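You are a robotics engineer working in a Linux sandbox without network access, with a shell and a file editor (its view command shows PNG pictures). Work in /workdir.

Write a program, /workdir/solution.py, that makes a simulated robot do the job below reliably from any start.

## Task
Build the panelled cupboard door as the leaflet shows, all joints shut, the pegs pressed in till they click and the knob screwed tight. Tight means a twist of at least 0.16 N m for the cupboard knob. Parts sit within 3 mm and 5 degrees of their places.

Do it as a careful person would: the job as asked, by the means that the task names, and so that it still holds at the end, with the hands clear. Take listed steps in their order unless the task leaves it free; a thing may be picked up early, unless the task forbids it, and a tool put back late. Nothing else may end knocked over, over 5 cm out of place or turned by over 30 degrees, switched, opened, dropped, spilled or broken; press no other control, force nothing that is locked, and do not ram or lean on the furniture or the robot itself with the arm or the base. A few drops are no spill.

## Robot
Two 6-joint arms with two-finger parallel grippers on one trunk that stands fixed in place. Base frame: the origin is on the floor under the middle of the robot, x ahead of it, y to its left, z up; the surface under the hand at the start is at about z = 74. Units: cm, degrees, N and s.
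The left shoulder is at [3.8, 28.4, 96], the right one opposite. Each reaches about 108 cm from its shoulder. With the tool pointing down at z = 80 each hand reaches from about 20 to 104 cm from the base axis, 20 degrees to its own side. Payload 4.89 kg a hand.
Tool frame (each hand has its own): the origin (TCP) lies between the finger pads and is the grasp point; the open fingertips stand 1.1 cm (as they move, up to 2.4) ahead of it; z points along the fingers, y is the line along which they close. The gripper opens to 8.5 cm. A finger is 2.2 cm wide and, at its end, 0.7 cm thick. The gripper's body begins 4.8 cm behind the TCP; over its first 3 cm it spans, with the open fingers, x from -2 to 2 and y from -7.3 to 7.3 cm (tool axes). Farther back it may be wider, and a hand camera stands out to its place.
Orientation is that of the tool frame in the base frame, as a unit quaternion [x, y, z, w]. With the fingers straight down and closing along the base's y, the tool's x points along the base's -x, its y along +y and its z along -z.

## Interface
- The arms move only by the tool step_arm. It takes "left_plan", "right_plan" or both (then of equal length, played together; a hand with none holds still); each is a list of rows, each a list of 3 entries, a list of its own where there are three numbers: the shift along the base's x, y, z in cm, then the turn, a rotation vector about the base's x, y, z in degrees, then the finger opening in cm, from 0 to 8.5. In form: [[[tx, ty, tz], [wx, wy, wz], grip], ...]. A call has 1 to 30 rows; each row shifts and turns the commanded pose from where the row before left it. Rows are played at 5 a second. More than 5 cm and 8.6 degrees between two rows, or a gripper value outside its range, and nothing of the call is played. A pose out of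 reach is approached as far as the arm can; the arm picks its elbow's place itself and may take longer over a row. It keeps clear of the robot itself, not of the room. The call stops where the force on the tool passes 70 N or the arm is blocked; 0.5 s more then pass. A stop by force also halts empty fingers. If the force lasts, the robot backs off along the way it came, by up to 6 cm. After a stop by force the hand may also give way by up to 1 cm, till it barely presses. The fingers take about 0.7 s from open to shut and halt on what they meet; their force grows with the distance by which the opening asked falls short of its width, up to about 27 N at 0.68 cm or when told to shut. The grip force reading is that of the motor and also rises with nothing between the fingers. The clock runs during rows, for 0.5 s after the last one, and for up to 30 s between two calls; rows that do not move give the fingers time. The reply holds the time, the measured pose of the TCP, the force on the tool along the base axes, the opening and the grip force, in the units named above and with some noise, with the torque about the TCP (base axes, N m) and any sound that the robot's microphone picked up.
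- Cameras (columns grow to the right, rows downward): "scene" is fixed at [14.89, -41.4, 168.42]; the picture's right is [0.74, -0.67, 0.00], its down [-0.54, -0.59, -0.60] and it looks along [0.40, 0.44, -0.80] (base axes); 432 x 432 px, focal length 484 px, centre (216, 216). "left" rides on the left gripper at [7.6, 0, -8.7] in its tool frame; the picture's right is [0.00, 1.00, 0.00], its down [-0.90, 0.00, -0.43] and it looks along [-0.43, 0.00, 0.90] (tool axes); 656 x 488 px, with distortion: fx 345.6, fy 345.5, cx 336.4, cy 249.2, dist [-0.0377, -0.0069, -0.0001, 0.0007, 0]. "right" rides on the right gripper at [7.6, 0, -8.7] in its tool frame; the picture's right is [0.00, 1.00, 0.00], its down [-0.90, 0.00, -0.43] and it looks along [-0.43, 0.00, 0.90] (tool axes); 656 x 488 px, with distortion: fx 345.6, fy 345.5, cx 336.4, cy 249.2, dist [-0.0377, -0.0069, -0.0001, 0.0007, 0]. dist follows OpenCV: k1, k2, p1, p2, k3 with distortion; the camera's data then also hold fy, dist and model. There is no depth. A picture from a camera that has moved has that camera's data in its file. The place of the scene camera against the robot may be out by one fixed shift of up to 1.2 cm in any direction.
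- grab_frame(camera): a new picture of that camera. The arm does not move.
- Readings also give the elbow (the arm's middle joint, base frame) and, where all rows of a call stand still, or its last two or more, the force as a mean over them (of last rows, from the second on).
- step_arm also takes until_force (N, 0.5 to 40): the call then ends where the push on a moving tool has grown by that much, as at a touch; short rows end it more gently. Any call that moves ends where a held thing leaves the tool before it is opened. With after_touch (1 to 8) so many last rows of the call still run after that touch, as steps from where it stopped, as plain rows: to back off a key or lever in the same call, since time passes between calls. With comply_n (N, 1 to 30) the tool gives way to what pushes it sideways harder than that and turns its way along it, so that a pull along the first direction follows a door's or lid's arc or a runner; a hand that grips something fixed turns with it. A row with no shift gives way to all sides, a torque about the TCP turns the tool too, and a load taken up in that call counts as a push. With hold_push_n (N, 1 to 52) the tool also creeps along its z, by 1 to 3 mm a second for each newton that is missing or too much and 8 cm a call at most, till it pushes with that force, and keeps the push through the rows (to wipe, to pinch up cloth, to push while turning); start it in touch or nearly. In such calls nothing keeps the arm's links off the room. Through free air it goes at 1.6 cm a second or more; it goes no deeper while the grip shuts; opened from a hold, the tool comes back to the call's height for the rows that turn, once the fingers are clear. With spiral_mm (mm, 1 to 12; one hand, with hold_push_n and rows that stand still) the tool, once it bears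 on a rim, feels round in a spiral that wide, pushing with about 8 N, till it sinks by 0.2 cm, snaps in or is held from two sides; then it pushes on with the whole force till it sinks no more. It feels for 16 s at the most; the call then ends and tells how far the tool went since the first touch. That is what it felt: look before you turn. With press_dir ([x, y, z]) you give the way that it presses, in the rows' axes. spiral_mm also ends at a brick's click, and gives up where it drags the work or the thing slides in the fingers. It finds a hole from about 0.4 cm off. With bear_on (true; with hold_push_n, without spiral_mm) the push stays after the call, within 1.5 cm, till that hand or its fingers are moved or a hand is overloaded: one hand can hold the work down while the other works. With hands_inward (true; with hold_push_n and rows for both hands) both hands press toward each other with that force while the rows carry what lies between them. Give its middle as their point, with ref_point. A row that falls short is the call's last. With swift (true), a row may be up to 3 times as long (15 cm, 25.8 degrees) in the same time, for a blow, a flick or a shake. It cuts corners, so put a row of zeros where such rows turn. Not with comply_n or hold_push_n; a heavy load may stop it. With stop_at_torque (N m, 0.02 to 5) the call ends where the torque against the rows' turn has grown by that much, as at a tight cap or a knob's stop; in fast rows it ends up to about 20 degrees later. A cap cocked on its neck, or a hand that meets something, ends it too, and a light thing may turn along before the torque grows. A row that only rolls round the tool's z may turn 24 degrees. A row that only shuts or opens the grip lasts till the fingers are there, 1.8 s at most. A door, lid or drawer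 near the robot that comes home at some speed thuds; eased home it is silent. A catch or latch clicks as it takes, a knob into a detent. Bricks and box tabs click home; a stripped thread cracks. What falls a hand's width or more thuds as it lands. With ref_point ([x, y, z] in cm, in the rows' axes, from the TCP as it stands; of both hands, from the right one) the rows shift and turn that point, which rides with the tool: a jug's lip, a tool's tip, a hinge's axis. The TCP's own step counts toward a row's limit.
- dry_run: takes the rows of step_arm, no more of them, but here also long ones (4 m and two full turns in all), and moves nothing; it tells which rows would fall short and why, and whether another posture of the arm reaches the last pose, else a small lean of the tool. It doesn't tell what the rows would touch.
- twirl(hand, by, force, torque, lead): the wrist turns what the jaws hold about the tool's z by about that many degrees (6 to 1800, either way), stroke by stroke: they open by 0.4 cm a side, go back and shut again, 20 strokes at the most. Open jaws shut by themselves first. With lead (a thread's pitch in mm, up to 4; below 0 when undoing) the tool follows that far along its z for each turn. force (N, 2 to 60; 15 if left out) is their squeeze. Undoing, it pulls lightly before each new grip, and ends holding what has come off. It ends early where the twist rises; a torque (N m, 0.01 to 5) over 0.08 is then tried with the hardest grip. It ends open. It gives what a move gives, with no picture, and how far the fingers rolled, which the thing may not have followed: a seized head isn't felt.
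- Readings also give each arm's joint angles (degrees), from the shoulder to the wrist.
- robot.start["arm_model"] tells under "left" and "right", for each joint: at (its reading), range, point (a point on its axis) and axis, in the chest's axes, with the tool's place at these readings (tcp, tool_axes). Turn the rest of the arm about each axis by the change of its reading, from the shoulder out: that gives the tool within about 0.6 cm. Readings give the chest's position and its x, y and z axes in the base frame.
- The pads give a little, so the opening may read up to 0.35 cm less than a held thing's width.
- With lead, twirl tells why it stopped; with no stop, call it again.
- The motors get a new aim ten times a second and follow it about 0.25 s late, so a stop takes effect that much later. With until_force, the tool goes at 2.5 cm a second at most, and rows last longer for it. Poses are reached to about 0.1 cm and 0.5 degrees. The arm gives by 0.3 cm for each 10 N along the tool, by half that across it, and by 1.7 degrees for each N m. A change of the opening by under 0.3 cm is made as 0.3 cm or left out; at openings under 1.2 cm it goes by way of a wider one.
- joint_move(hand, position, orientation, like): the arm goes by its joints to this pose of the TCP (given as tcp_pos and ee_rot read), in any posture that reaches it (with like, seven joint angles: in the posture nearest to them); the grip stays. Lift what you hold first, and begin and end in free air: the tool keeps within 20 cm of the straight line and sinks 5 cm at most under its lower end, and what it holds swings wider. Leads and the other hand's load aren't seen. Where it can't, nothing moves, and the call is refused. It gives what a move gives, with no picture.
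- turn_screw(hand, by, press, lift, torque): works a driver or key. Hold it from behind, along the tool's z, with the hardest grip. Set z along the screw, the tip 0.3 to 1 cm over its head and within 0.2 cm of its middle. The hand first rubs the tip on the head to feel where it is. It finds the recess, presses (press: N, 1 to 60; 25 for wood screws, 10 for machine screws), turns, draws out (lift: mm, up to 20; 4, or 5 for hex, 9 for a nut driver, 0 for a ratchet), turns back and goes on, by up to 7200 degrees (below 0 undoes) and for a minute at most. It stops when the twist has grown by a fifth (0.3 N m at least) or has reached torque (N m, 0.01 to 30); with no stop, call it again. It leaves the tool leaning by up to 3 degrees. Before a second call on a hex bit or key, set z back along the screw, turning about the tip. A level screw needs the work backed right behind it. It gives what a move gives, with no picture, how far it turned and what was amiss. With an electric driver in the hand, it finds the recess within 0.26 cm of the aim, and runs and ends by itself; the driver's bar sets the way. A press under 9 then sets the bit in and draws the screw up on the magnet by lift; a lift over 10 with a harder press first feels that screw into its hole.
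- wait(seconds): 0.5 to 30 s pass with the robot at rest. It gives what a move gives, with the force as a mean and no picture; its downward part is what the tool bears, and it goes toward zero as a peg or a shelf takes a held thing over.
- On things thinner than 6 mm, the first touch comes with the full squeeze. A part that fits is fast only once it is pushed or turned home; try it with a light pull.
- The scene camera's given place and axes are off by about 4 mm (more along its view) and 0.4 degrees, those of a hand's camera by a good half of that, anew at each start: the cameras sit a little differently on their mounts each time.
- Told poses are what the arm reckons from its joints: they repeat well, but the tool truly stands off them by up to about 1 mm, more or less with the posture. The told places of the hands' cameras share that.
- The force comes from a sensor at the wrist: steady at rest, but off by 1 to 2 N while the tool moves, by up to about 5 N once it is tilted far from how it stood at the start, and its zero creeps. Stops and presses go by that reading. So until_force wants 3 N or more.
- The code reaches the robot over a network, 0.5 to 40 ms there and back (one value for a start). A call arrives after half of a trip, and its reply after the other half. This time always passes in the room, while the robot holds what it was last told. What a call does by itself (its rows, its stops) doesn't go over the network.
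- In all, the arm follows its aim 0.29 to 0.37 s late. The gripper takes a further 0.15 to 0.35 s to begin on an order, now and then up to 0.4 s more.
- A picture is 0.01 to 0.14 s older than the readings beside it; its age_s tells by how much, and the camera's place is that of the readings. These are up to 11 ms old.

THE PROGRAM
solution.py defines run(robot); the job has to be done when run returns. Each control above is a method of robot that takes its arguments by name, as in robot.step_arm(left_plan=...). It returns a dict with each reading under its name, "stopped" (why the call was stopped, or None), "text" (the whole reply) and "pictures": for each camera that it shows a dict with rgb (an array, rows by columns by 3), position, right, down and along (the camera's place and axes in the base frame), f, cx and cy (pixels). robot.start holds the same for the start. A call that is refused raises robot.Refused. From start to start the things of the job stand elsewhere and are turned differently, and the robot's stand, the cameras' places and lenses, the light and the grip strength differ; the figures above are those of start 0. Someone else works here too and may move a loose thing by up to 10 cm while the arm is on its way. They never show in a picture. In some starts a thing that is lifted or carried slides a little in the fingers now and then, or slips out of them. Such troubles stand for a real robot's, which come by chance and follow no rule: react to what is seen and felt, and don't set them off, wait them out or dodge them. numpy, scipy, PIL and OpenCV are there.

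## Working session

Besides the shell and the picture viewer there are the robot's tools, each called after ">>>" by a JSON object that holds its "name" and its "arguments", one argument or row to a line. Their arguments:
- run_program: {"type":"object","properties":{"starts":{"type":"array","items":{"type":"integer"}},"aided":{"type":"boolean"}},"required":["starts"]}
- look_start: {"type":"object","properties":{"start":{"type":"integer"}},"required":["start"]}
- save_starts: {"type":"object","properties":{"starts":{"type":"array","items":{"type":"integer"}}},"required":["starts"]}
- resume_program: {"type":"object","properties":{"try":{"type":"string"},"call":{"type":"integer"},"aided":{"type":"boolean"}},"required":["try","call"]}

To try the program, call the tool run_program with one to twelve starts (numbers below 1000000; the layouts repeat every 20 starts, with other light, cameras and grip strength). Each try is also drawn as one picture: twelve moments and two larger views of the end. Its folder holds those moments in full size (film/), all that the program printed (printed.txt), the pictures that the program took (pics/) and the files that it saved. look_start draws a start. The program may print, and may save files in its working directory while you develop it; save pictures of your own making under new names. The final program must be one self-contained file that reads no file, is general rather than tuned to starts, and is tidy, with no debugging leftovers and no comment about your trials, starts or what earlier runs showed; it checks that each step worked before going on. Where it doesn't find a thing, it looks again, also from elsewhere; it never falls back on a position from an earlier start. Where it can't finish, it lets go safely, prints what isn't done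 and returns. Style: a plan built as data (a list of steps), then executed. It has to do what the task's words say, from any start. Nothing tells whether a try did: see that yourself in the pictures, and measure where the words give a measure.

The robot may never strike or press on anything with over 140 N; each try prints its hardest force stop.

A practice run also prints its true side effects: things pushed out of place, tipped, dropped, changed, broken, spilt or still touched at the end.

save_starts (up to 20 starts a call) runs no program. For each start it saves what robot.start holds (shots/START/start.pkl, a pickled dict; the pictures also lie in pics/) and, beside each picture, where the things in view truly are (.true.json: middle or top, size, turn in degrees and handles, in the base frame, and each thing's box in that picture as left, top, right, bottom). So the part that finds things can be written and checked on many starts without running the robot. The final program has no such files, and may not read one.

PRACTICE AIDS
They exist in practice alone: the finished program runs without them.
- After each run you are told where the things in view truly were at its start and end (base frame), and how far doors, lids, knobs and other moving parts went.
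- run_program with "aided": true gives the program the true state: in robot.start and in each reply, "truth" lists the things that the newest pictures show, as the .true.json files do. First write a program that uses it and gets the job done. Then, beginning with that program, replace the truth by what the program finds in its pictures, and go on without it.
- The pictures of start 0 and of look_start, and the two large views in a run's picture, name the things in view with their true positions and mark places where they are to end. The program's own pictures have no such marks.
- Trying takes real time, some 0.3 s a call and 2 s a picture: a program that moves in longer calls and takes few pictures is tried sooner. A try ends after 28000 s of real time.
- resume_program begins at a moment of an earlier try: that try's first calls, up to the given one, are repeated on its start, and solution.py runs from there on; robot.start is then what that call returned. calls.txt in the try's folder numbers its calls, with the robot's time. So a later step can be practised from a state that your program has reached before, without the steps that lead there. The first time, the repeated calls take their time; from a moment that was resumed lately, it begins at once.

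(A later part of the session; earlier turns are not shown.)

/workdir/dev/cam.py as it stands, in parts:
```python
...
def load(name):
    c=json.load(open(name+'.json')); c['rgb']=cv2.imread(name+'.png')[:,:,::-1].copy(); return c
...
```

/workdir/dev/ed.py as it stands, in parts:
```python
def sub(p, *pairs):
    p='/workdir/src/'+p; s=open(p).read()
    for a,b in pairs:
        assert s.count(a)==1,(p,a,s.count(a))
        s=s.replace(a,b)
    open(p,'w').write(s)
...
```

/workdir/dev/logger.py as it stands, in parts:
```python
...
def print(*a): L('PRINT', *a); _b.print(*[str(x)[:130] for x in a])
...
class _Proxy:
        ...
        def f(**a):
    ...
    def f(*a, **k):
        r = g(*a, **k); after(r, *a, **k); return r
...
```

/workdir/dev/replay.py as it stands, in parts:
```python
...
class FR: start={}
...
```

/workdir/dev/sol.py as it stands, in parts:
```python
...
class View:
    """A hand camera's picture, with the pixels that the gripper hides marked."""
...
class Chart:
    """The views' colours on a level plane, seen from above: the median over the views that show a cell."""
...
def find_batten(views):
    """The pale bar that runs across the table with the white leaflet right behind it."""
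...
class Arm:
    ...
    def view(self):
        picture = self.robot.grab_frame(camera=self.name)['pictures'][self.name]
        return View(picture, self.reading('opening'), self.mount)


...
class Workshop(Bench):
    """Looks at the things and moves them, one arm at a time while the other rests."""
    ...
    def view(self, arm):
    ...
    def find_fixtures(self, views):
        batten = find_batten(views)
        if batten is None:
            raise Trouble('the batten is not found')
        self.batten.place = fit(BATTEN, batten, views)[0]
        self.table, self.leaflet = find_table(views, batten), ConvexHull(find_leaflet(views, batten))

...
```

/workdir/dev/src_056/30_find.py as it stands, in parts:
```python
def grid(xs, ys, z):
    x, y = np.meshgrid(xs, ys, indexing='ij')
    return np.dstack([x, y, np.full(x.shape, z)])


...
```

View /workdir/view/b.png

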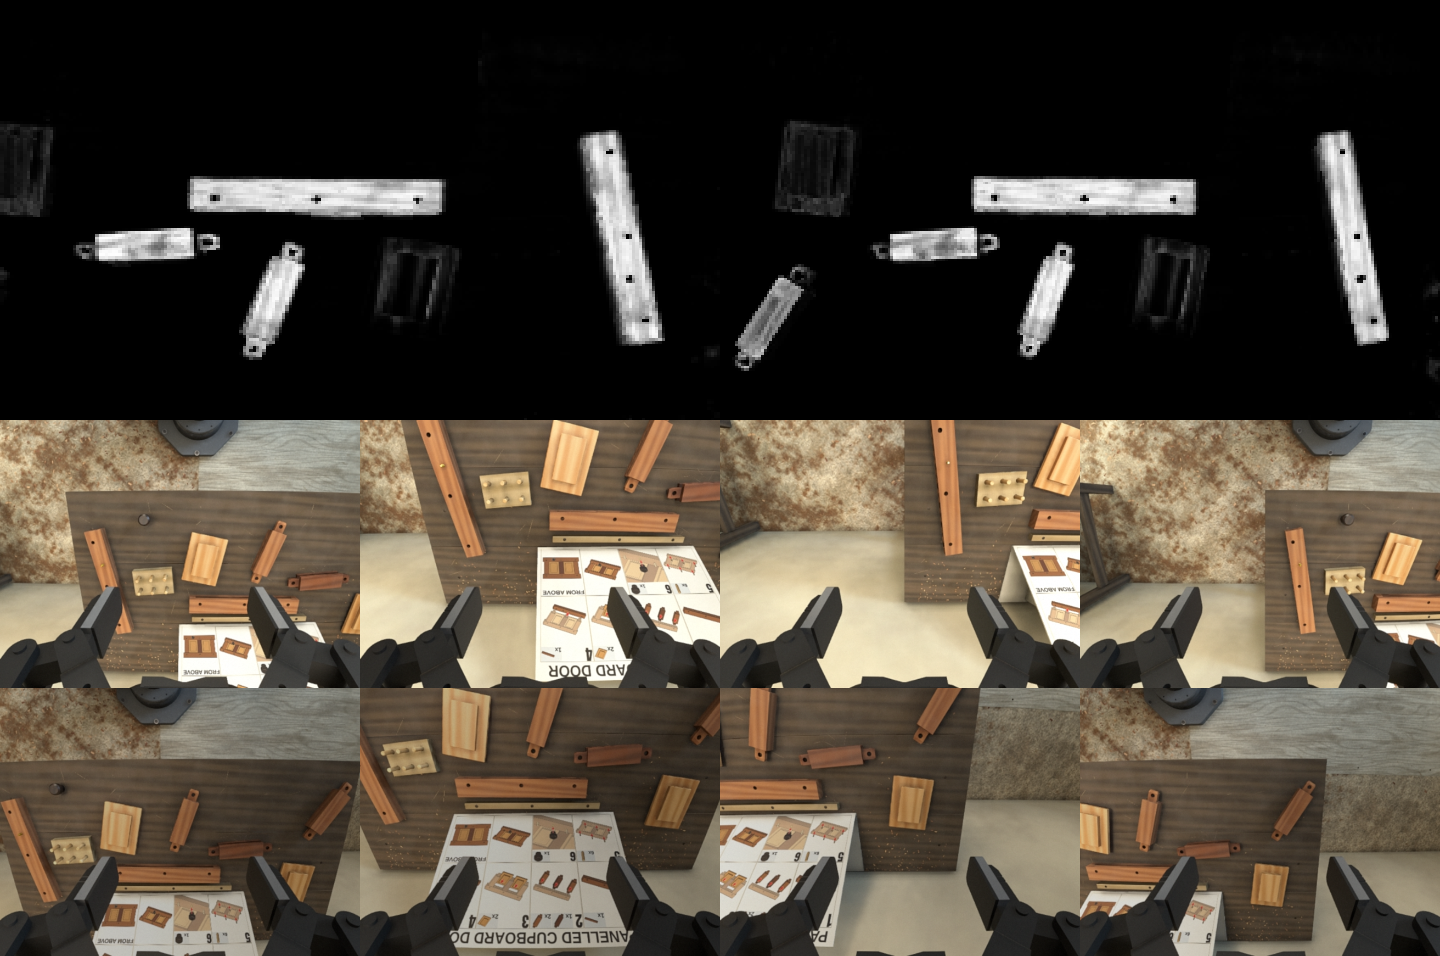

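```bash
cd /workdir/dev && ls ../runs | sed 's/_start/ /' | awk '{a[$1]=a[$1]" "$2} END{for(k in a) print k":"a[k]}' | sort | tail -32; cat > t_table.py <<'EOF'
from replay import *
from multiprocessing import Pool
def charts(d):
    fs=sorted((f for f in glob.glob(d+'/pics/*.png') if '/000_' not in f),key=lambda f:int(os.path.basename(f).split('_')[0]))
    out=[]; shop=Workshop(FR)
    def V(f):
        class A: view=staticmethod(lambda:View(load(f[:-4]),8.5,np.zeros(6)))
        return shop.view(A)
    for lo in (0,32 if '063_start144' in d else 24):
        if lo==32: lo=40
        views=[V(f) for f in fs[lo:lo+8]]
        if len(views)<8 or min(v.position[2] for v in views)<112: break
        b=find_batten(views)
        if b is None: break
        c=Chart(views,((b[0]-50,b[0]+35),(b[1]-65,b[1]+65)),0,.5)
        shop.find_fixtures(views)
        out.append((os.path.basename(d),lo,b,c.tint.astype(np.float16),c.shown.astype(bool),c.points[:,0,0],c.points[0,:,1],shop.table))
    return out
if __name__=='__main__':
    runs={}
    for d in sorted(glob.glob('/workdir/runs/0[3-6]*_start*')):
        if len(glob.glob(d+'/pics/*.png'))>60: runs[int(d.split('start')[-1])]=d
    with Pool(2) as p: R=sum(p.map(charts,[runs[k] for k in sorted(runs,key=lambda k:(k%20,k))],1),[])
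    pickle.dump(R,open('/workdir/data/tables.pkl','wb'))
    for n,lo,b,*_,t in R: print(int(n.split('start')[-1])%20,n,lo,(t-b[:2,None]).ravel(),np.diff(t).ravel())
EOF
timeout 570 python3 t_table.py > ../data/tables.txt; wc -l ../data/tables.txt; awk '{k=$1; if(k!=p) printf "\n%s:", k; p=k; s=$0; sub(/^[^[]*\[/,"",s); sub(/\].*/,"",s); gsub(/ +/,",",s); gsub(/\.,/,",",s); printf " %s", s}' ../data/tables.txt
```

```text
032: 60 61 64 65 67 68 73 74 75 76 77 78
033: 60
034: 75
035: 75
036: 78
037: 77
038: 60 61 64 65 67 68
039: 100 101 102 103 104 105 106 107 108 109 110 111
040: 60 61 62 63 64 65 66 67 68 69 70 71
041: 60 61 62 63 64 65 66 67 68 69 70 71
042: 67
043: 71
044: 60 61 63 70 72 73 74 75 76 77 78 79
045: 78
046: 60
047: 72
048: 73
049: 60
050: 72
051: 71
052: 67
053: 112 113 114 115 116 117 118 119 120 121 122 123
054: 124 125 126 127 128 129 130 131
055: 112
056: 132 133 134 135 136 137 138 139 140 141 142 143
057: 137
058: 137
059: 137
060: 129
061: 139
062: 143
063: 144 145 146 147 148 149 150 151
140 ../data/tables.txt
 -35.5,21,-50,49, -35.5,21.5,-50,49.5 -35.5,22,-50,49.5 -35,21.5,-49.5,49, -35,21.5,-49.5,49.5 -35.5,21.5,-50,49.5 -35.5,21.5,-50,49.5
1: -35.5,22,-49.5,49.5 -36,22,-49.5,49.5 -36,21.5,-49.5,49.5 -36,21.5,-49.5,49.5 -36,21.5,-50.5,49.5 -36,21.5,-50.5,49.5 -36,21.5,-50,49, -36,21.5,-49.5,49.5
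2: -35.5,21.5,-50,49.5 -35.5,21.5,-50,49.5 -35.5,21.5,-50,49.5 -36,21.5,-50,49.5 -36,22,-50,45.5 -36,22,-50,50. -35.5,22.5,-50,50, -35.5,22.5,-50,50,
3: -35.5,22,-49.5,49, -35.5,22,-49.5,49.5 -35.5,21.5,-50,50, -35.5,22,-50,50, -36,21.5,-50,50, -36,21.5,-50,50, -35.5,22,-50,49.5 -35.5,22,-49.5,50,
4: -35.5,18.5,-50.5,50, -36,21,-50.5,50, -35.5,21.5,-50,49.5 -35.5,22,-50,50, -35.5,22,-50,50, -36,22,-50,50. -35.5,21.5,-49.5,34.5 -35.5,21.5,-49.5,49,
5: -36,21.5,-50,49, -36,21.5,-50,49, -35.5,21.5,-49.5,49, -35.5,21.5,-49.5,49.5 -35.5,21.5,-50,50, -36,21.5,-50,49.5 -35.5,22,-50,49.5 -36,21.5,-50,49.5
6: -35.5,22,-49.5,50, -36,21.5,-49.5,49.5 -35.5,21.5,-50,49, -35.5,21.5,-50,49, -35.5,21.5,-50.5,50, -36,21.5,-50,50, -36,21.5,-50,49.5 -36,21.5,-50,50,
7: -36,21.5,-50,49.5 -36,21.5,-50,49.5 -36,21.5,-50,49.5 -36,21.5,-50,49.5 -36,22,-50,49.5 -36,22.5,-50,49.5 -35.5,21.5,-49.5,49.5 -36,21.5,-49.5,49.5
8: -35.5,22,-50,49, -35.5,22,-50,49.5 -35.5,22,-50,50, -35.5,22,-49.5,50, -35,22,-49.5,49, -35,22,-49.5,49.5 -35.5,22,-49.5,49.5 -35,22,-49.5,49.5
9: -35.5,21.5,-49.5,49.5 -36.5,21.5,-49.5,49.5 -36,21.5,-49.5,49.5 -36,21.5,-49.5,49.5 -36,21.5,-50,49.5 -36,21.5,-50,49.5 -36,22,-50,45.5 -36.5,22,-50,50,
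10: -35.5,21.5,-50,49.5 -35.5,21.5,-50,49.5 -35.5,22,-50,49.5 -35.5,22,-50,50, -36,21.5,-49.5,49, -35.5,22,-49.5,49.5 -35,22.5,-50,49.5 -35.5,22,-49.5,49.5
11: -35.5,20.5,-50,49, -36,21.5,-49.5,50, -35.5,21.5,-49.5,50, -35.5,21.5,-49.5,49.5 -36,21.5,-49.5,49.5 -35.5,21.5,-49.5,49.5 -35.5,21.5,-49.5,49.5
12: -37.5,14.5,-50,47.5 -37.5,22,-50,49, -39.5,21.5,-50,49.5 -36,21.5,-49.5,50, -36,21.5,-49.5,50,
13: -35.5,21.5,-50,49.5 -35.5,21.5,-50,49.5 -35.5,21.5,-49.5,49.5 -35.5,21.5,-49.5,49.5 -35.5,21.5,-50,49.5 -35.5,21.5,-50,49.5
14: -35.5,21.5,-50,49.5 -35.5,22,-50,49.5 -35.5,22,-50,49.5 -35.5,22,-50,49.5 -35.5,21.5,-49.5,50, -35.5,22,-49.5,50,
15: -35.5,21.5,-50,49.5 -36,21.5,-50,49.5 -36,22,-49.5,50, -36,22,-49.5,50, -36,22,-50,49.5 -36.5,21.5,-50,49.5
16: -36,21.5,-50,49.5 -36,21.5,-50,49.5 -35.5,21.5,-49.5,49.5 -36,22,-49.5,49.5 -35.5,21.5,-50,49.5 -36,21,-49.5,49.5
17: -36,22,-50,46.5 -35.5,22,-49.5,50, -35.5,22,-49.5,50, -35.5,21.5,-49.5,49.5 -35.5,21.5,-49.5,49.5
18: -35.5,22,-50.5,50, -35.5,22,-50,50, -35.5,21.5,-49.5,49.5 -35.5,21.5,-49.5,49.5 -35,22,-50,49. -35,22,-50,49.
19: -36,21.5,-49.5,49.5 -36.5,21.5,-49.5,49.5 -37.5,19.5,-49.5,49.5 -39.5,21,-49.5,49.5 -36.5,21.5,-50,50, -36.5,21.5,-49.5,50,
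```

```bash
cd /workdir/dev && cat > t_table2.py <<'EOF'
import pickle,numpy as np,itertools,cv2
R=pickle.load(open('/workdir/data/tables.pkl','rb')); T=np.array([-35.75,21.7,-49.8,49.6])
def table(b,tint,shown,x,y,spread,thr,mode=0):
    tint=tint.astype(np.float32); x=x-b[0]; y=y-b[1]
    wooden=tint[...,1:].sum(-1)>.1
    like=np.exp(-.5*((tint/spread)**2).sum(-1))*shown
    bare=(like-thr)*shown*~wooden
    def edge(profile,at,way):
        o=np.flatnonzero(at*way>0)[::way]; return at[o[np.cumsum(profile[o]).argmax()]]
    s=[edge(bare[(x>-30)&(x<15)].sum(0),y,w) for w in (-1,1)]
    f=(y>s[0])&(y<s[1])&(abs(y)>30)
    return np.array([edge(bare[:,f].sum(1),x,w) for w in (-1,1)]+s)
for l,c,thr in itertools.product((.3,.36,.42,.5,.6),((.04,.05),(.03,.04),(.025,.03)),(.25,.35,.45)):
    E=np.array([(table(*r[2:7],np.array((l,*c)),thr)-T)*(-1,1,-1,1) for r in R])
    print(l,c,thr,'short>2:',(E<-2).any(1).sum(),'over>1.5:',(E>1.5).any(1).sum(),'min',E.min(0).round(1),'max',E.max(0).round(1))
EOF
timeout 570 python3 t_table2.py
```

```text
0.3 (0.04, 0.05) 0.25 short>2: 1 over>1.5: 21 min [-0.2 -3.2 -0.3 -0.6] max [ 3.8  0.8 15.2 14.9]
0.3 (0.04, 0.05) 0.35 short>2: 7 over>1.5: 5 min [ -0.8  -7.2  -0.3 -15.1] max [3.8 0.8 0.7 0.4]
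0.3 (0.04, 0.05) 0.45 short>2: 13 over>1.5: 1 min [ -0.8  -7.7  -5.8 -49.1] max [1.8 0.3 0.7 0.4]
0.3 (0.03, 0.04) 0.25 short>2: 3 over>1.5: 5 min [ -0.8  -7.2  -0.3 -14.1] max [3.8 0.8 1.2 0.4]
0.3 (0.03, 0.04) 0.35 short>2: 13 over>1.5: 0 min [ -7.2  -8.2  -5.8 -17.1] max [1.2 0.8 0.7 0.4]
0.3 (0.03, 0.04) 0.45 short>2: 31 over>1.5: 0 min [-12.2  -9.7 -49.8 -49.6] max [0.8 0.3 0.7 0.4]
0.3 (0.025, 0.03) 0.25 short>2: 12 over>1.5: 0 min [ -7.8  -8.2  -6.3 -16.6] max [1.2 0.8 0.7 0.4]
0.3 (0.025, 0.03) 0.35 short>2: 39 over>1.5: 0 min [-12.2  -8.7 -49.8 -49.1] max [0.8 0.3 0.7 0.4]
0.3 (0.025, 0.03) 0.45 short>2: 82 over>1.5: 0 min [-35.2 -21.2 -49.8 -49.6] max [0.8 0.8 0.2 0.4]
0.36 (0.04, 0.05) 0.25 short>2: 1 over>1.5: 33 min [-0.2 -7.2 -0.3 -0.6] max [ 7.2  0.8 15.2 14.9]
0.36 (0.04, 0.05) 0.35 short>2: 1 over>1.5: 8 min [-0.8 -7.2 -0.3 -1.6] max [3.8 0.8 2.7 0.9]
0.36 (0.04, 0.05) 0.45 short>2: 9 over>1.5: 3 min [ -0.8  -7.7  -5.8 -15.6] max [3.2 0.3 0.7 0.4]
0.36 (0.03, 0.04) 0.25 short>2: 1 over>1.5: 8 min [-0.8 -6.7 -0.3 -0.6] max [3.8 0.8 2.7 0.4]
0.36 (0.03, 0.04) 0.35 short>2: 8 over>1.5: 2 min [ -7.2  -7.7  -5.8 -16.1] max [1.8 0.8 0.7 0.4]
0.36 (0.03, 0.04) 0.45 short>2: 25 over>1.5: 0 min [-12.2  -8.7 -49.8 -49.1] max [0.8 0.3 0.7 0.4]
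0.36 (0.025, 0.03) 0.25 short>2: 10 over>1.5: 2 min [ -7.8  -8.2  -6.3 -16.1] max [1.8 0.8 0.7 0.4]
0.36 (0.025, 0.03) 0.35 short>2: 30 over>1.5: 0 min [-12.2  -8.7 -12.3 -49.1] max [0.8 0.8 0.7 0.4]
0.36 (0.025, 0.03) 0.45 short>2: 75 over>1.5: 0 min [-27.8 -10.2 -49.8 -49.6] max [0.8 0.3 0.2 0.4]
0.42 (0.04, 0.05) 0.25 short>2: 1 over>1.5: 56 min [-0.2 -6.7 -0.3 -0.6] max [10.2  0.8 15.2 14.9]
0.42 (0.04, 0.05) 0.35 short>2: 0 over>1.5: 12 min [-0.8 -1.7 -0.3 -0.6] max [3.8 0.8 3.7 0.9]
0.42 (0.04, 0.05) 0.45 short>2: 5 over>1.5: 4 min [ -0.8  -7.7  -5.3 -14.6] max [3.2 0.3 0.7 0.4]
0.42 (0.03, 0.04) 0.25 short>2: 0 over>1.5: 10 min [-0.8 -1.2 -0.3 -0.6] max [3.8 0.8 9.2 0.4]
0.42 (0.03, 0.04) 0.35 short>2: 5 over>1.5: 2 min [ -6.8  -7.7  -5.8 -13.6] max [1.8 0.8 0.7 0.4]
0.42 (0.03, 0.04) 0.45 short>2: 22 over>1.5: 0 min [-12.2  -8.7 -10.3 -49.1] max [0.8 0.3 0.7 0.4]
0.42 (0.025, 0.03) 0.25 short>2: 9 over>1.5: 2 min [ -7.8  -7.7  -6.3 -16.1] max [1.8 0.8 0.7 0.4]
0.42 (0.025, 0.03) 0.35 short>2: 25 over>1.5: 0 min [-12.2  -8.7 -12.3 -49.1] max [0.8 0.8 0.7 0.4]
0.42 (0.025, 0.03) 0.45 short>2: 70 over>1.5: 0 min [-27.8  -9.7 -49.8 -49.6] max [0.8 0.3 0.2 0.4]
0.5 (0.04, 0.05) 0.25 short>2: 1 over>1.5: 81 min [-0.2 -5.2 -0.3 -0.6] max [14.2  0.8 15.2 14.9]
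0.5 (0.04, 0.05) 0.35 short>2: 0 over>1.5: 17 min [-0.2 -0.7 -0.3 -0.6] max [ 3.8  0.8 15.2  0.9]
0.5 (0.04, 0.05) 0.45 short>2: 4 over>1.5: 5 min [-6.8 -7.2 -5.3 -1.6] max [3.8 0.8 0.7 0.4]
0.5 (0.03, 0.04) 0.25 short>2: 0 over>1.5: 16 min [-0.8 -0.7 -0.3 -0.6] max [3.8 0.8 9.7 0.9]
0.5 (0.03, 0.04) 0.35 short>2: 5 over>1.5: 2 min [-7.2 -7.2 -5.8 -1.6] max [1.8 0.8 0.7 0.4]
0.5 (0.03, 0.04) 0.45 short>2: 20 over>1.5: 0 min [-12.2  -8.2 -10.3 -49.1] max [0.8 0.3 0.7 0.4]
0.5 (0.025, 0.03) 0.25 short>2: 6 over>1.5: 2 min [-7.8 -7.2 -6.3 -0.6] max [1.8 0.8 0.7 0.4]
0.5 (0.025, 0.03) 0.35 short>2: 22 over>1.5: 0 min [-12.2  -8.7 -12.3 -48.6] max [0.8 0.8 0.7 0.4]
0.5 (0.025, 0.03) 0.45 short>2: 61 over>1.5: 0 min [-27.8 -10.2 -49.8 -49.6] max [0.8 0.3 0.2 0.4]
0.6 (0.04, 0.05) 0.25 short>2: 0 over>1.5: 112 min [-0.2 -0.2 -0.3 -0.6] max [14.2  0.8 15.2 14.9]
0.6 (0.04, 0.05) 0.35 short>2: 0 over>1.5: 34 min [-0.2 -0.7 -0.3 -0.6] max [ 3.8  0.8 15.2  0.9]
0.6 (0.04, 0.05) 0.45 short>2: 3 over>1.5: 7 min [-6.8 -6.7 -5.3 -0.6] max [3.8 0.8 1.7 0.4]
0.6 (0.03, 0.04) 0.25 short>2: 0 over>1.5: 29 min [-0.2 -0.7 -0.3 -0.6] max [10.2  0.8 15.2  0.9]
0.6 (0.03, 0.04) 0.35 short>2: 4 over>1.5: 4 min [-7.2 -7.2 -5.8 -0.6] max [3.8 0.8 0.7 0.4]
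0.6 (0.03, 0.04) 0.45 short>2: 18 over>1.5: 0 min [-12.2  -8.2  -9.8 -48.6] max [0.8 0.3 0.7 0.4]
0.6 (0.025, 0.03) 0.25 short>2: 6 over>1.5: 4 min [-7.8 -7.2 -6.3 -0.6] max [3.8 0.8 0.7 0.4]
0.6 (0.025, 0.03) 0.35 short>2: 21 over>1.5: 0 min [-12.2  -8.7 -12.3 -48.6] max [0.8 0.8 0.7 0.4]
0.6 (0.025, 0.03) 0.45 short>2: 55 over>1.5: 0 min [-14.8  -9.7 -49.8 -49.1] max [0.8 0.3 0.2 0.4]
```

```bash
cd /workdir/dev && cat > t_table3.py <<'EOF'
import pickle,numpy as np,itertools,cv2
R=pickle.load(open('/workdir/data/tables.pkl','rb')); T=np.array([-35.75,21.7,-49.8,49.6])
def table(b,tint,shown,x,y,spread,thr,mode):
    tint=tint.astype(np.float32); x=x-b[0]; y=y-b[1]
    wooden=tint[...,1:].sum(-1)>.1
    lk=lambda t,sp:np.exp(-.5*((t/sp)**2).sum(-1))*shown
    X,Y=np.meshgrid(x/40,y/40,indexing='ij')
    A=np.dstack({1:[X*0+1,X,Y],2:[X*0+1,X,Y,Y*Y],3:[X*0+1,X,Y,Y*Y,X*X,X*Y]}[mode])
    w=lk(tint,(.3,.04,.05))*(abs(X*40+8)<24)*(abs(Y)<1.1)
    c=np.linalg.lstsq((A*w[...,None]).reshape(-1,A.shape[-1]),(tint*w[...,None]).reshape(-1,3),rcond=None)[0]
    bare=(lk(tint-A@c,spread)-thr)*shown*~wooden
    def edge(profile,at,way):
        o=np.flatnonzero(at*way>0)[::way]; return at[o[np.cumsum(profile[o]).argmax()]]
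    s=[edge(bare[(x>-30)&(x<15)].sum(0),y,w) for w in (-1,1)]
    f=(y>s[0])&(y<s[1])&(abs(y)>30)
    return np.array([edge(bare[:,f].sum(1),x,w) for w in (-1,1)]+s)
for mode,sp,thr in itertools.product((1,2,3),((.3,.04,.05),(.3,.03,.04),(.36,.03,.04),(.25,.04,.05)),(.3,.35,.4)):
    E=np.array([(table(*r[2:7],np.array(sp),thr,mode)-T)*(-1,1,-1,1) for r in R])
    print(mode,sp,thr,'short>2:',(E<-2).any(1).sum(),'over>1.5:',(E>1.5).any(1).sum(),'min',E.min(0).round(1),'max',E.max(0).round(1))
EOF
timeout 570 python3 t_table3.py
```

```text
1 (0.3, 0.04, 0.05) 0.3 short>2: 0 over>1.5: 6 min [-0.8 -0.7 -0.3 -0.6] max [3.8 0.8 1.2 0.9]
1 (0.3, 0.04, 0.05) 0.35 short>2: 0 over>1.5: 5 min [-0.8 -0.7 -0.3 -0.6] max [3.8 0.8 0.7 0.4]
1 (0.3, 0.04, 0.05) 0.4 short>2: 0 over>1.5: 5 min [-0.8 -0.7 -0.8 -0.6] max [3.8 0.8 0.7 0.4]
1 (0.3, 0.03, 0.04) 0.3 short>2: 0 over>1.5: 4 min [-0.8 -0.7 -0.8 -0.6] max [1.8 0.8 0.7 0.4]
1 (0.3, 0.03, 0.04) 0.35 short>2: 0 over>1.5: 0 min [-0.8 -1.2 -0.8 -0.6] max [1.2 0.8 0.7 0.4]
1 (0.3, 0.03, 0.04) 0.4 short>2: 0 over>1.5: 0 min [-0.8 -1.2 -0.8 -0.6] max [0.8 0.3 0.2 0.4]
1 (0.36, 0.03, 0.04) 0.3 short>2: 0 over>1.5: 5 min [-0.8 -0.7 -0.8 -0.6] max [3.8 0.8 0.7 0.4]
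1 (0.36, 0.03, 0.04) 0.35 short>2: 0 over>1.5: 0 min [-0.8 -1.2 -0.8 -0.6] max [1.2 0.8 0.7 0.4]
1 (0.36, 0.03, 0.04) 0.4 short>2: 0 over>1.5: 0 min [-0.8 -1.2 -0.8 -0.6] max [0.8 0.3 0.7 0.4]
1 (0.25, 0.04, 0.05) 0.3 short>2: 0 over>1.5: 5 min [-0.8 -0.7 -0.3 -0.6] max [3.8 0.8 0.7 0.9]
1 (0.25, 0.04, 0.05) 0.35 short>2: 0 over>1.5: 5 min [-0.8 -0.7 -0.8 -0.6] max [3.8 0.8 0.7 0.4]
1 (0.25, 0.04, 0.05) 0.4 short>2: 0 over>1.5: 5 min [-0.8 -0.7 -0.8 -0.6] max [3.2 0.8 0.7 0.4]
2 (0.3, 0.04, 0.05) 0.3 short>2: 0 over>1.5: 6 min [-0.8 -0.7 -0.3 -0.6] max [3.8 0.8 0.7 0.9]
2 (0.3, 0.04, 0.05) 0.35 short>2: 0 over>1.5: 5 min [-0.8 -0.7 -0.3 -0.6] max [3.8 0.8 0.7 0.9]
2 (0.3, 0.04, 0.05) 0.4 short>2: 0 over>1.5: 5 min [-0.8 -0.7 -0.8 -0.6] max [3.8 0.8 0.7 0.4]
2 (0.3, 0.03, 0.04) 0.3 short>2: 0 over>1.5: 5 min [-0.8 -0.7 -0.8 -0.6] max [3.8 0.8 0.7 0.4]
2 (0.3, 0.03, 0.04) 0.35 short>2: 0 over>1.5: 0 min [-0.8 -1.2 -0.8 -0.6] max [1.2 0.8 0.7 0.4]
2 (0.3, 0.03, 0.04) 0.4 short>2: 0 over>1.5: 0 min [-0.8 -1.2 -0.8 -0.6] max [0.8 0.8 0.2 0.4]
2 (0.36, 0.03, 0.04) 0.3 short>2: 0 over>1.5: 5 min [-0.8 -0.7 -0.8 -0.6] max [3.8 0.8 0.7 0.4]
2 (0.36, 0.03, 0.04) 0.35 short>2: 0 over>1.5: 1 min [-0.8 -1.2 -0.8 -0.6] max [1.8 0.8 0.7 0.4]
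2 (0.36, 0.03, 0.04) 0.4 short>2: 0 over>1.5: 0 min [-0.8 -1.2 -0.8 -0.6] max [1.2 0.8 0.7 0.4]
2 (0.25, 0.04, 0.05) 0.3 short>2: 0 over>1.5: 5 min [-0.8 -0.7 -0.3 -0.6] max [3.8 0.8 0.7 0.9]
2 (0.25, 0.04, 0.05) 0.35 short>2: 0 over>1.5: 5 min [-0.8 -0.7 -0.8 -0.6] max [3.8 0.8 0.7 0.9]
2 (0.25, 0.04, 0.05) 0.4 short>2: 0 over>1.5: 3 min [-0.8 -0.7 -0.8 -0.6] max [2.2 0.8 0.7 0.4]
3 (0.3, 0.04, 0.05) 0.3 short>2: 0 over>1.5: 6 min [-0.8 -0.7 -0.3 -0.6] max [3.8 0.8 0.7 0.9]
3 (0.3, 0.04, 0.05) 0.35 short>2: 0 over>1.5: 5 min [-0.8 -0.7 -0.3 -0.6] max [3.8 0.8 0.7 0.9]
3 (0.3, 0.04, 0.05) 0.4 short>2: 0 over>1.5: 5 min [-0.8 -1.2 -0.8 -0.6] max [3.8 0.3 0.7 0.4]
3 (0.3, 0.03, 0.04) 0.3 short>2: 0 over>1.5: 3 min [-0.8 -1.2 -0.8 -0.6] max [3.8 0.8 0.7 0.4]
3 (0.3, 0.03, 0.04) 0.35 short>2: 0 over>1.5: 2 min [-0.8 -1.2 -0.8 -0.6] max [1.8 0.3 0.2 0.4]
3 (0.3, 0.03, 0.04) 0.4 short>2: 0 over>1.5: 0 min [-0.8 -1.2 -0.8 -0.6] max [1.2 0.3 0.2 0.4]
3 (0.36, 0.03, 0.04) 0.3 short>2: 0 over>1.5: 5 min [-0.8 -1.2 -0.8 -0.6] max [3.8 0.8 0.7 0.4]
3 (0.36, 0.03, 0.04) 0.35 short>2: 0 over>1.5: 3 min [-0.8 -1.2 -0.8 -0.6] max [3.8 0.3 0.7 0.4]
3 (0.36, 0.03, 0.04) 0.4 short>2: 0 over>1.5: 1 min [-0.8 -1.2 -0.8 -0.6] max [1.8 0.3 0.2 0.4]
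3 (0.25, 0.04, 0.05) 0.3 short>2: 0 over>1.5: 5 min [-0.8 -0.7 -0.3 -0.6] max [3.8 0.8 0.7 0.9]
3 (0.25, 0.04, 0.05) 0.35 short>2: 0 over>1.5: 5 min [-0.8 -0.7 -0.8 -0.6] max [3.8 0.8 0.7 0.9]
3 (0.25, 0.04, 0.05) 0.4 short>2: 0 over>1.5: 3 min [-0.8 -1.2 -0.8 -0.6] max [3.8 0.3 0.2 0.4]
```

```bash
cd /workdir; ls; ls src dev; cat build.sh; cat src/30_find.py; cat dev/t_table3.py
```

```text
build.sh
data
dev
devbuild.sh
pics
runs
shots
solution.py
src
start0
view
dev:
a_tmp.py
base.py
brief.sh
cam.py
common.py
e1.py
e2.py
ed.py
ends.py
exp_centre.py
exp_drop.py
exp_part.py
exp_pegs.py
exp_slip.py
exp_tip.py
exp_underway.py
falls.py
falls2.py
final_053.py
flat.txt
layouts.py
lg.sh
logger.py
m1.py
m2.py
m3.py
mkstate.py
peg_states.txt
pegfit.py
pg.sh
replay.py
resbuild.sh
sol.py
src_022
src_038
src_040
src_044
src_052
src_056
stats.py
t_112.py
t_112b.py
t_144.py
t_72.py
t_a.py
t_att.py
t_att2.py
t_belief.py
t_cal.py
t_centre.py
t_centre2.py
t_d.py
t_d2.py
t_d3.py
t_d4.py
t_d5.py
t_exact.py
t_f1.py
t_f2.py
t_f3.py
t_f4.py
t_final.py
t_find.py
t_flat.py
t_groove.py
t_k.py
t_k2.py
t_k3.py
t_k4.py
t_knob.py
t_knobcrop.py
t_lie_data.py
t_lying.py
t_map.py
t_mask.py
t_odd.py
t_odd2.py
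t_pegcomp.py
t_pegdata.py
t_pegfit.py
t_pegglob.py
t_pegneg.py
t_pegvar.py
t_plan.py
t_rank.py
t_rank2.py
t_roll.py
t_table.py
t_table2.py
t_table3.py
t_tip.py
t_top.py
tile.py

src:
10_model.py
20_view.py
30_find.py
35_fit.py
40_arm.py
50_bench.py
60_handling.py
70_steps.py
80_run.py
#!/bin/bash
cd /workdir; cat src/[0-9]*.py > ${1:-dev/sol.py}


def grid(xs, ys, z):
    x, y = np.meshgrid(xs, ys, indexing='ij')
    return np.dstack([x, y, np.full(x.shape, z)])


class Chart:
    """The views' colours on a level plane, seen from above: the median over the views that show a cell."""

    def __init__(self, views, bounds, height, cell=.4):
        self.cell = cell
        self.points = grid(np.arange(*bounds[0], cell), np.arange(*bounds[1], cell), TABLE + height)
        layers, shown = map(np.array, zip(*(view.sample(view.tint, self.points) for view in views)))
        layers = np.sort(np.where(shown[..., None], layers, 9), 0)
        count = shown.sum(0)[None, ..., None]
        self.tint = sum(np.take_along_axis(layers, np.maximum(count - k, 0) // 2, 0)[0] for k in (0, 1)) / 2
        self.shown = shown.any(0).astype(np.float32)

    def like(self, colour, spread=(.28, .07, .07)):
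        return np.exp(-.5 * (((self.tint - colour) / spread) ** 2).sum(-1)).astype(np.float32) * self.shown

    def match(self, kind, likeness, yaws=range(0, 180, 5), prior=0):
        """The pose at which the kind's outline best encloses alike cells and no more, and its score up to 1."""
        reach = int((np.hypot(*kind.half) + 1.6) / self.cell)
        steps = np.arange(-reach, reach + 1) * self.cell
        best = (-9, None)
        for yaw in yaws:
            distance = outside(kind, grid(steps, steps, 0) @ turn(yaw))
            means = []
            for kernel in (np.clip(.5 - distance / self.cell, 0, 1), (distance > .5) & (distance < 1.6)):
                kernel = (kernel / kernel.sum()).astype(np.float32)
                total, seen = (cv2.filter2D(layer, -1, kernel, borderType=cv2.BORDER_CONSTANT)
                               for layer in (likeness, self.shown))
                means.append(total / np.maximum(seen, .6))
            score = means[0] - means[1] + prior
            peak = np.unravel_index(score.argmax(), score.shape)
            if score[peak] > best[0]:
                best = (float(score[peak]), np.append(self.points[peak][:2], yaw))
        return best


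def outside(kind, local):
    """How far points lie outside the kind's plan; negative inside."""
    x, y = abs(local[..., 0]), abs(local[..., 1])
    if kind.symmetry == ROUND:
        return np.hypot(x, y) - kind.half[0]
    return np.min([np.maximum(x - box[0], y - box[1]) for box in kind.boxes], 0)


def find_batten(views):
    """The pale bar that runs across the table with the white leaflet right behind it."""
    chart = Chart(views, ((50, 115), (-50, 50)), 1.8, 1 / 3)
    white = ((chart.tint[..., 0] > .4) & (chart.tint[..., 1:].sum(-1) < 0)).astype(np.float32)
    backed = cv2.blur(np.roll(white, -12, 0) - np.roll(white, 6, 0), (100, 3))
    score, pose = chart.match(BATTEN, chart.like(BATTEN.colour, (.35, .07, .08)), range(84, 97, 2), .4 * backed)
    return pose if score > .4 else None


def find_table(views, batten):
    """The table top's bounds, ((front, back), (right, left)), measured outward from the batten."""
    chart = Chart(views, ((batten[0] - 50, batten[0] + 35), (batten[1] - 65, batten[1] + 65)), 0, .5)
    wooden = chart.tint[..., 1:].sum(-1) > .1
    bare = (chart.like((0, 0, 0), (.3, .04, .05)) - .35) * chart.shown * ~wooden
    x, y = chart.points[:, 0, 0] - batten[0], chart.points[0, :, 1] - batten[1]

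    def edge(profile, at, way):
        order = np.flatnonzero(at * way > 0)[::way]
        return at[order[np.cumsum(profile[order]).argmax()]]

    sides = [edge(bare[(x > -30) & (x < 15)].sum(0), y, way) for way in (-1, 1)]
    flanks = (y > sides[0]) & (y < sides[1]) & (abs(y) > 30)
    return np.array([[edge(bare[:, flanks].sum(1), x, way) for way in (-1, 1)], sides]) + batten[:2, None]


def find_leaflet(views, batten):
    """The corners of the wedge that the leaflet fills, from the white strip at its foot behind the batten."""
    chart = Chart(views, ((batten[0] + 3.5, batten[0] + 5.5), (batten[1] - 45, batten[1] + 45)), 2, .5)
    white = ((chart.tint[..., 0] > .4) * chart.shown).mean(0)
    middle = chart.points[0, np.convolve(white, np.ones(84), 'same').argmax(), 1]
    profile = ((1, 0), (3, 2), (20.5, 27), (22, 27), (22, 0))
    return np.array([(batten[0] + x, middle + y, TABLE + z) for x, z in profile for y in (-22, 22)])
import pickle,numpy as np,itertools,cv2
R=pickle.load(open('/workdir/data/tables.pkl','rb')); T=np.array([-35.75,21.7,-49.8,49.6])
def table(b,tint,shown,x,y,spread,thr,mode):
    tint=tint.astype(np.float32); x=x-b[0]; y=y-b[1]
    wooden=tint[...,1:].sum(-1)>.1
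    lk=lambda t,sp:np.exp(-.5*((t/sp)**2).sum(-1))*shown
    X,Y=np.meshgrid(x/40,y/40,indexing='ij')
    A=np.dstack({1:[X*0+1,X,Y],2:[X*0+1,X,Y,Y*Y],3:[X*0+1,X,Y,Y*Y,X*X,X*Y]}[mode])
    w=lk(tint,(.3,.04,.05))*(abs(X*40+8)<24)*(abs(Y)<1.1)
    c=np.linalg.lstsq((A*w[...,None]).reshape(-1,A.shape[-1]),(tint*w[...,None]).reshape(-1,3),rcond=None)[0]
    bare=(lk(tint-A@c,spread)-thr)*shown*~wooden
    def edge(profile,at,way):
        o=np.flatnonzero(at*way>0)[::way]; return at[o[np.cumsum(profile[o]).argmax()]]
    s=[edge(bare[(x>-30)&(x<15)].sum(0),y,w) for w in (-1,1)]
    f=(y>s[0])&(y<s[1])&(abs(y)>30)
    return np.array([edge(bare[:,f].sum(1),x,w) for w in (-1,1)]+s)
for mode,sp,thr in itertools.product((1,2,3),((.3,.04,.05),(.3,.03,.04),(.36,.03,.04),(.25,.04,.05)),(.3,.35,.4)):
    E=np.array([(table(*r[2:7],np.array(sp),thr,mode)-T)*(-1,1,-1,1) for r in R])
    print(mode,sp,thr,'short>2:',(E<-2).any(1).sum(),'over>1.5:',(E>1.5).any(1).sum(),'min',E.min(0).round(1),'max',E.max(0).round(1))
```

```bash
cd /workdir; cat dev/t_table.py; cat dev/ed.py; grep -n "find_table" src/*
```

```text
from replay import *
from multiprocessing import Pool
def charts(d):
    fs=sorted((f for f in glob.glob(d+'/pics/*.png') if '/000_' not in f),key=lambda f:int(os.path.basename(f).split('_')[0]))
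    out=[]; shop=Workshop(FR)
    def V(f):
        class A: view=staticmethod(lambda:View(load(f[:-4]),8.5,np.zeros(6)))
        return shop.view(A)
    for lo in (0,32 if '063_start144' in d else 24):
        if lo==32: lo=40
        views=[V(f) for f in fs[lo:lo+8]]
        if len(views)<8 or min(v.position[2] for v in views)<112: break
        b=find_batten(views)
        if b is None: break
        c=Chart(views,((b[0]-50,b[0]+35),(b[1]-65,b[1]+65)),0,.5)
        shop.find_fixtures(views)
        out.append((os.path.basename(d),lo,b,c.tint.astype(np.float16),c.shown.astype(bool),c.points[:,0,0],c.points[0,:,1],shop.table))
    return out
if __name__=='__main__':
    runs={}
    for d in sorted(glob.glob('/workdir/runs/0[3-6]*_start*')):
        if len(glob.glob(d+'/pics/*.png'))>60: runs[int(d.split('start')[-1])]=d
    with Pool(2) as p: R=sum(p.map(charts,[runs[k] for k in sorted(runs,key=lambda k:(k%20,k))],1),[])
    pickle.dump(R,open('/workdir/data/tables.pkl','wb'))
    for n,lo,b,*_,t in R: print(int(n.split('start')[-1])%20,n,lo,(t-b[:2,None]).ravel(),np.diff(t).ravel())
def sub(p, *pairs):
    p='/workdir/src/'+p; s=open(p).read()
    for a,b in pairs:
        assert s.count(a)==1,(p,a,s.count(a))
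        s=s.replace(a,b)
    open(p,'w').write(s)
def span(p,a,b,new):
    p='/workdir/src/'+p; s=open(p).read(); i=s.index(a); j=s.index(b,i) if b else len(s)
    open(p,'w').write(s[:i]+new+s[j:])
src/30_find.py:60:def find_table(views, batten):
src/60_handling.py:89:        self.table, self.leaflet = find_table(views, batten), ConvexHull(find_leaflet(views, batten))
```

```bash
cd /workdir/dev; python3 - <<'E'
from ed import *
sub('30_find.py',("""    wooden = chart.tint[..., 1:].sum(-1) > .1
    bare = (chart.like((0, 0, 0), (.3, .04, .05)) - .35) * chart.shown * ~wooden
    x, y = chart.points[:, 0, 0] - batten[0], chart.points[0, :, 1] - batten[1]
""","""    x, y = chart.points[:, 0, 0] - batten[0], chart.points[0, :, 1] - batten[1]
    wooden = chart.tint[..., 1:].sum(-1) > .1
    # The light changes across the table: take out the slope that its middle shows.
    ramps = grid(x, y, 1)
    weight = (chart.like((0, 0, 0), (.3, .04, .05)) * np.outer(abs(x + 8) < 24, abs(y) < 44))[..., None]
    slope = np.linalg.lstsq((ramps * weight).reshape(-1, 3), (chart.tint * weight).reshape(-1, 3), rcond=None)[0]
    chart.tint -= ramps @ slope
    bare = (chart.like((0, 0, 0), (.3, .03, .04)) - .4) * chart.shown * ~wooden
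"""))
E
cd /workdir; ./build.sh; cd dev; timeout 560 python3 t_table.py > /tmp/tab.txt 2>&1; python3 - <<'E'
import pickle,numpy as np
R=pickle.load(open('/workdir/data/tables.pkl','rb')); T=np.array([-35.75,21.7,-49.8,49.6])
E=np.array([((r[-1]-r[2][:2,None]).ravel()-T)*(-1,1,-1,1) for r in R]); print(len(E),E.min(0),E.max(0))
E
tail -5 /tmp/tab.txt
```

```text
140 [-0.75 -1.2  -0.8  -0.6 ] [0.75 0.3  0.2  0.4 ]
19 044_start79 24 [-36.   21.  -49.5  49.5] [57. 99.]
19 053_start119 0 [-36.5  21.5 -49.5  49.5] [58. 99.]
19 053_start119 24 [-36.5  21.  -49.5  49.5] [57.5 99. ]
19 056_start139 0 [-36.5  21.  -49.5  50. ] [57.5 99.5]
19 056_start139 24 [-36.   21.  -49.5  50. ] [57.  99.5]
```

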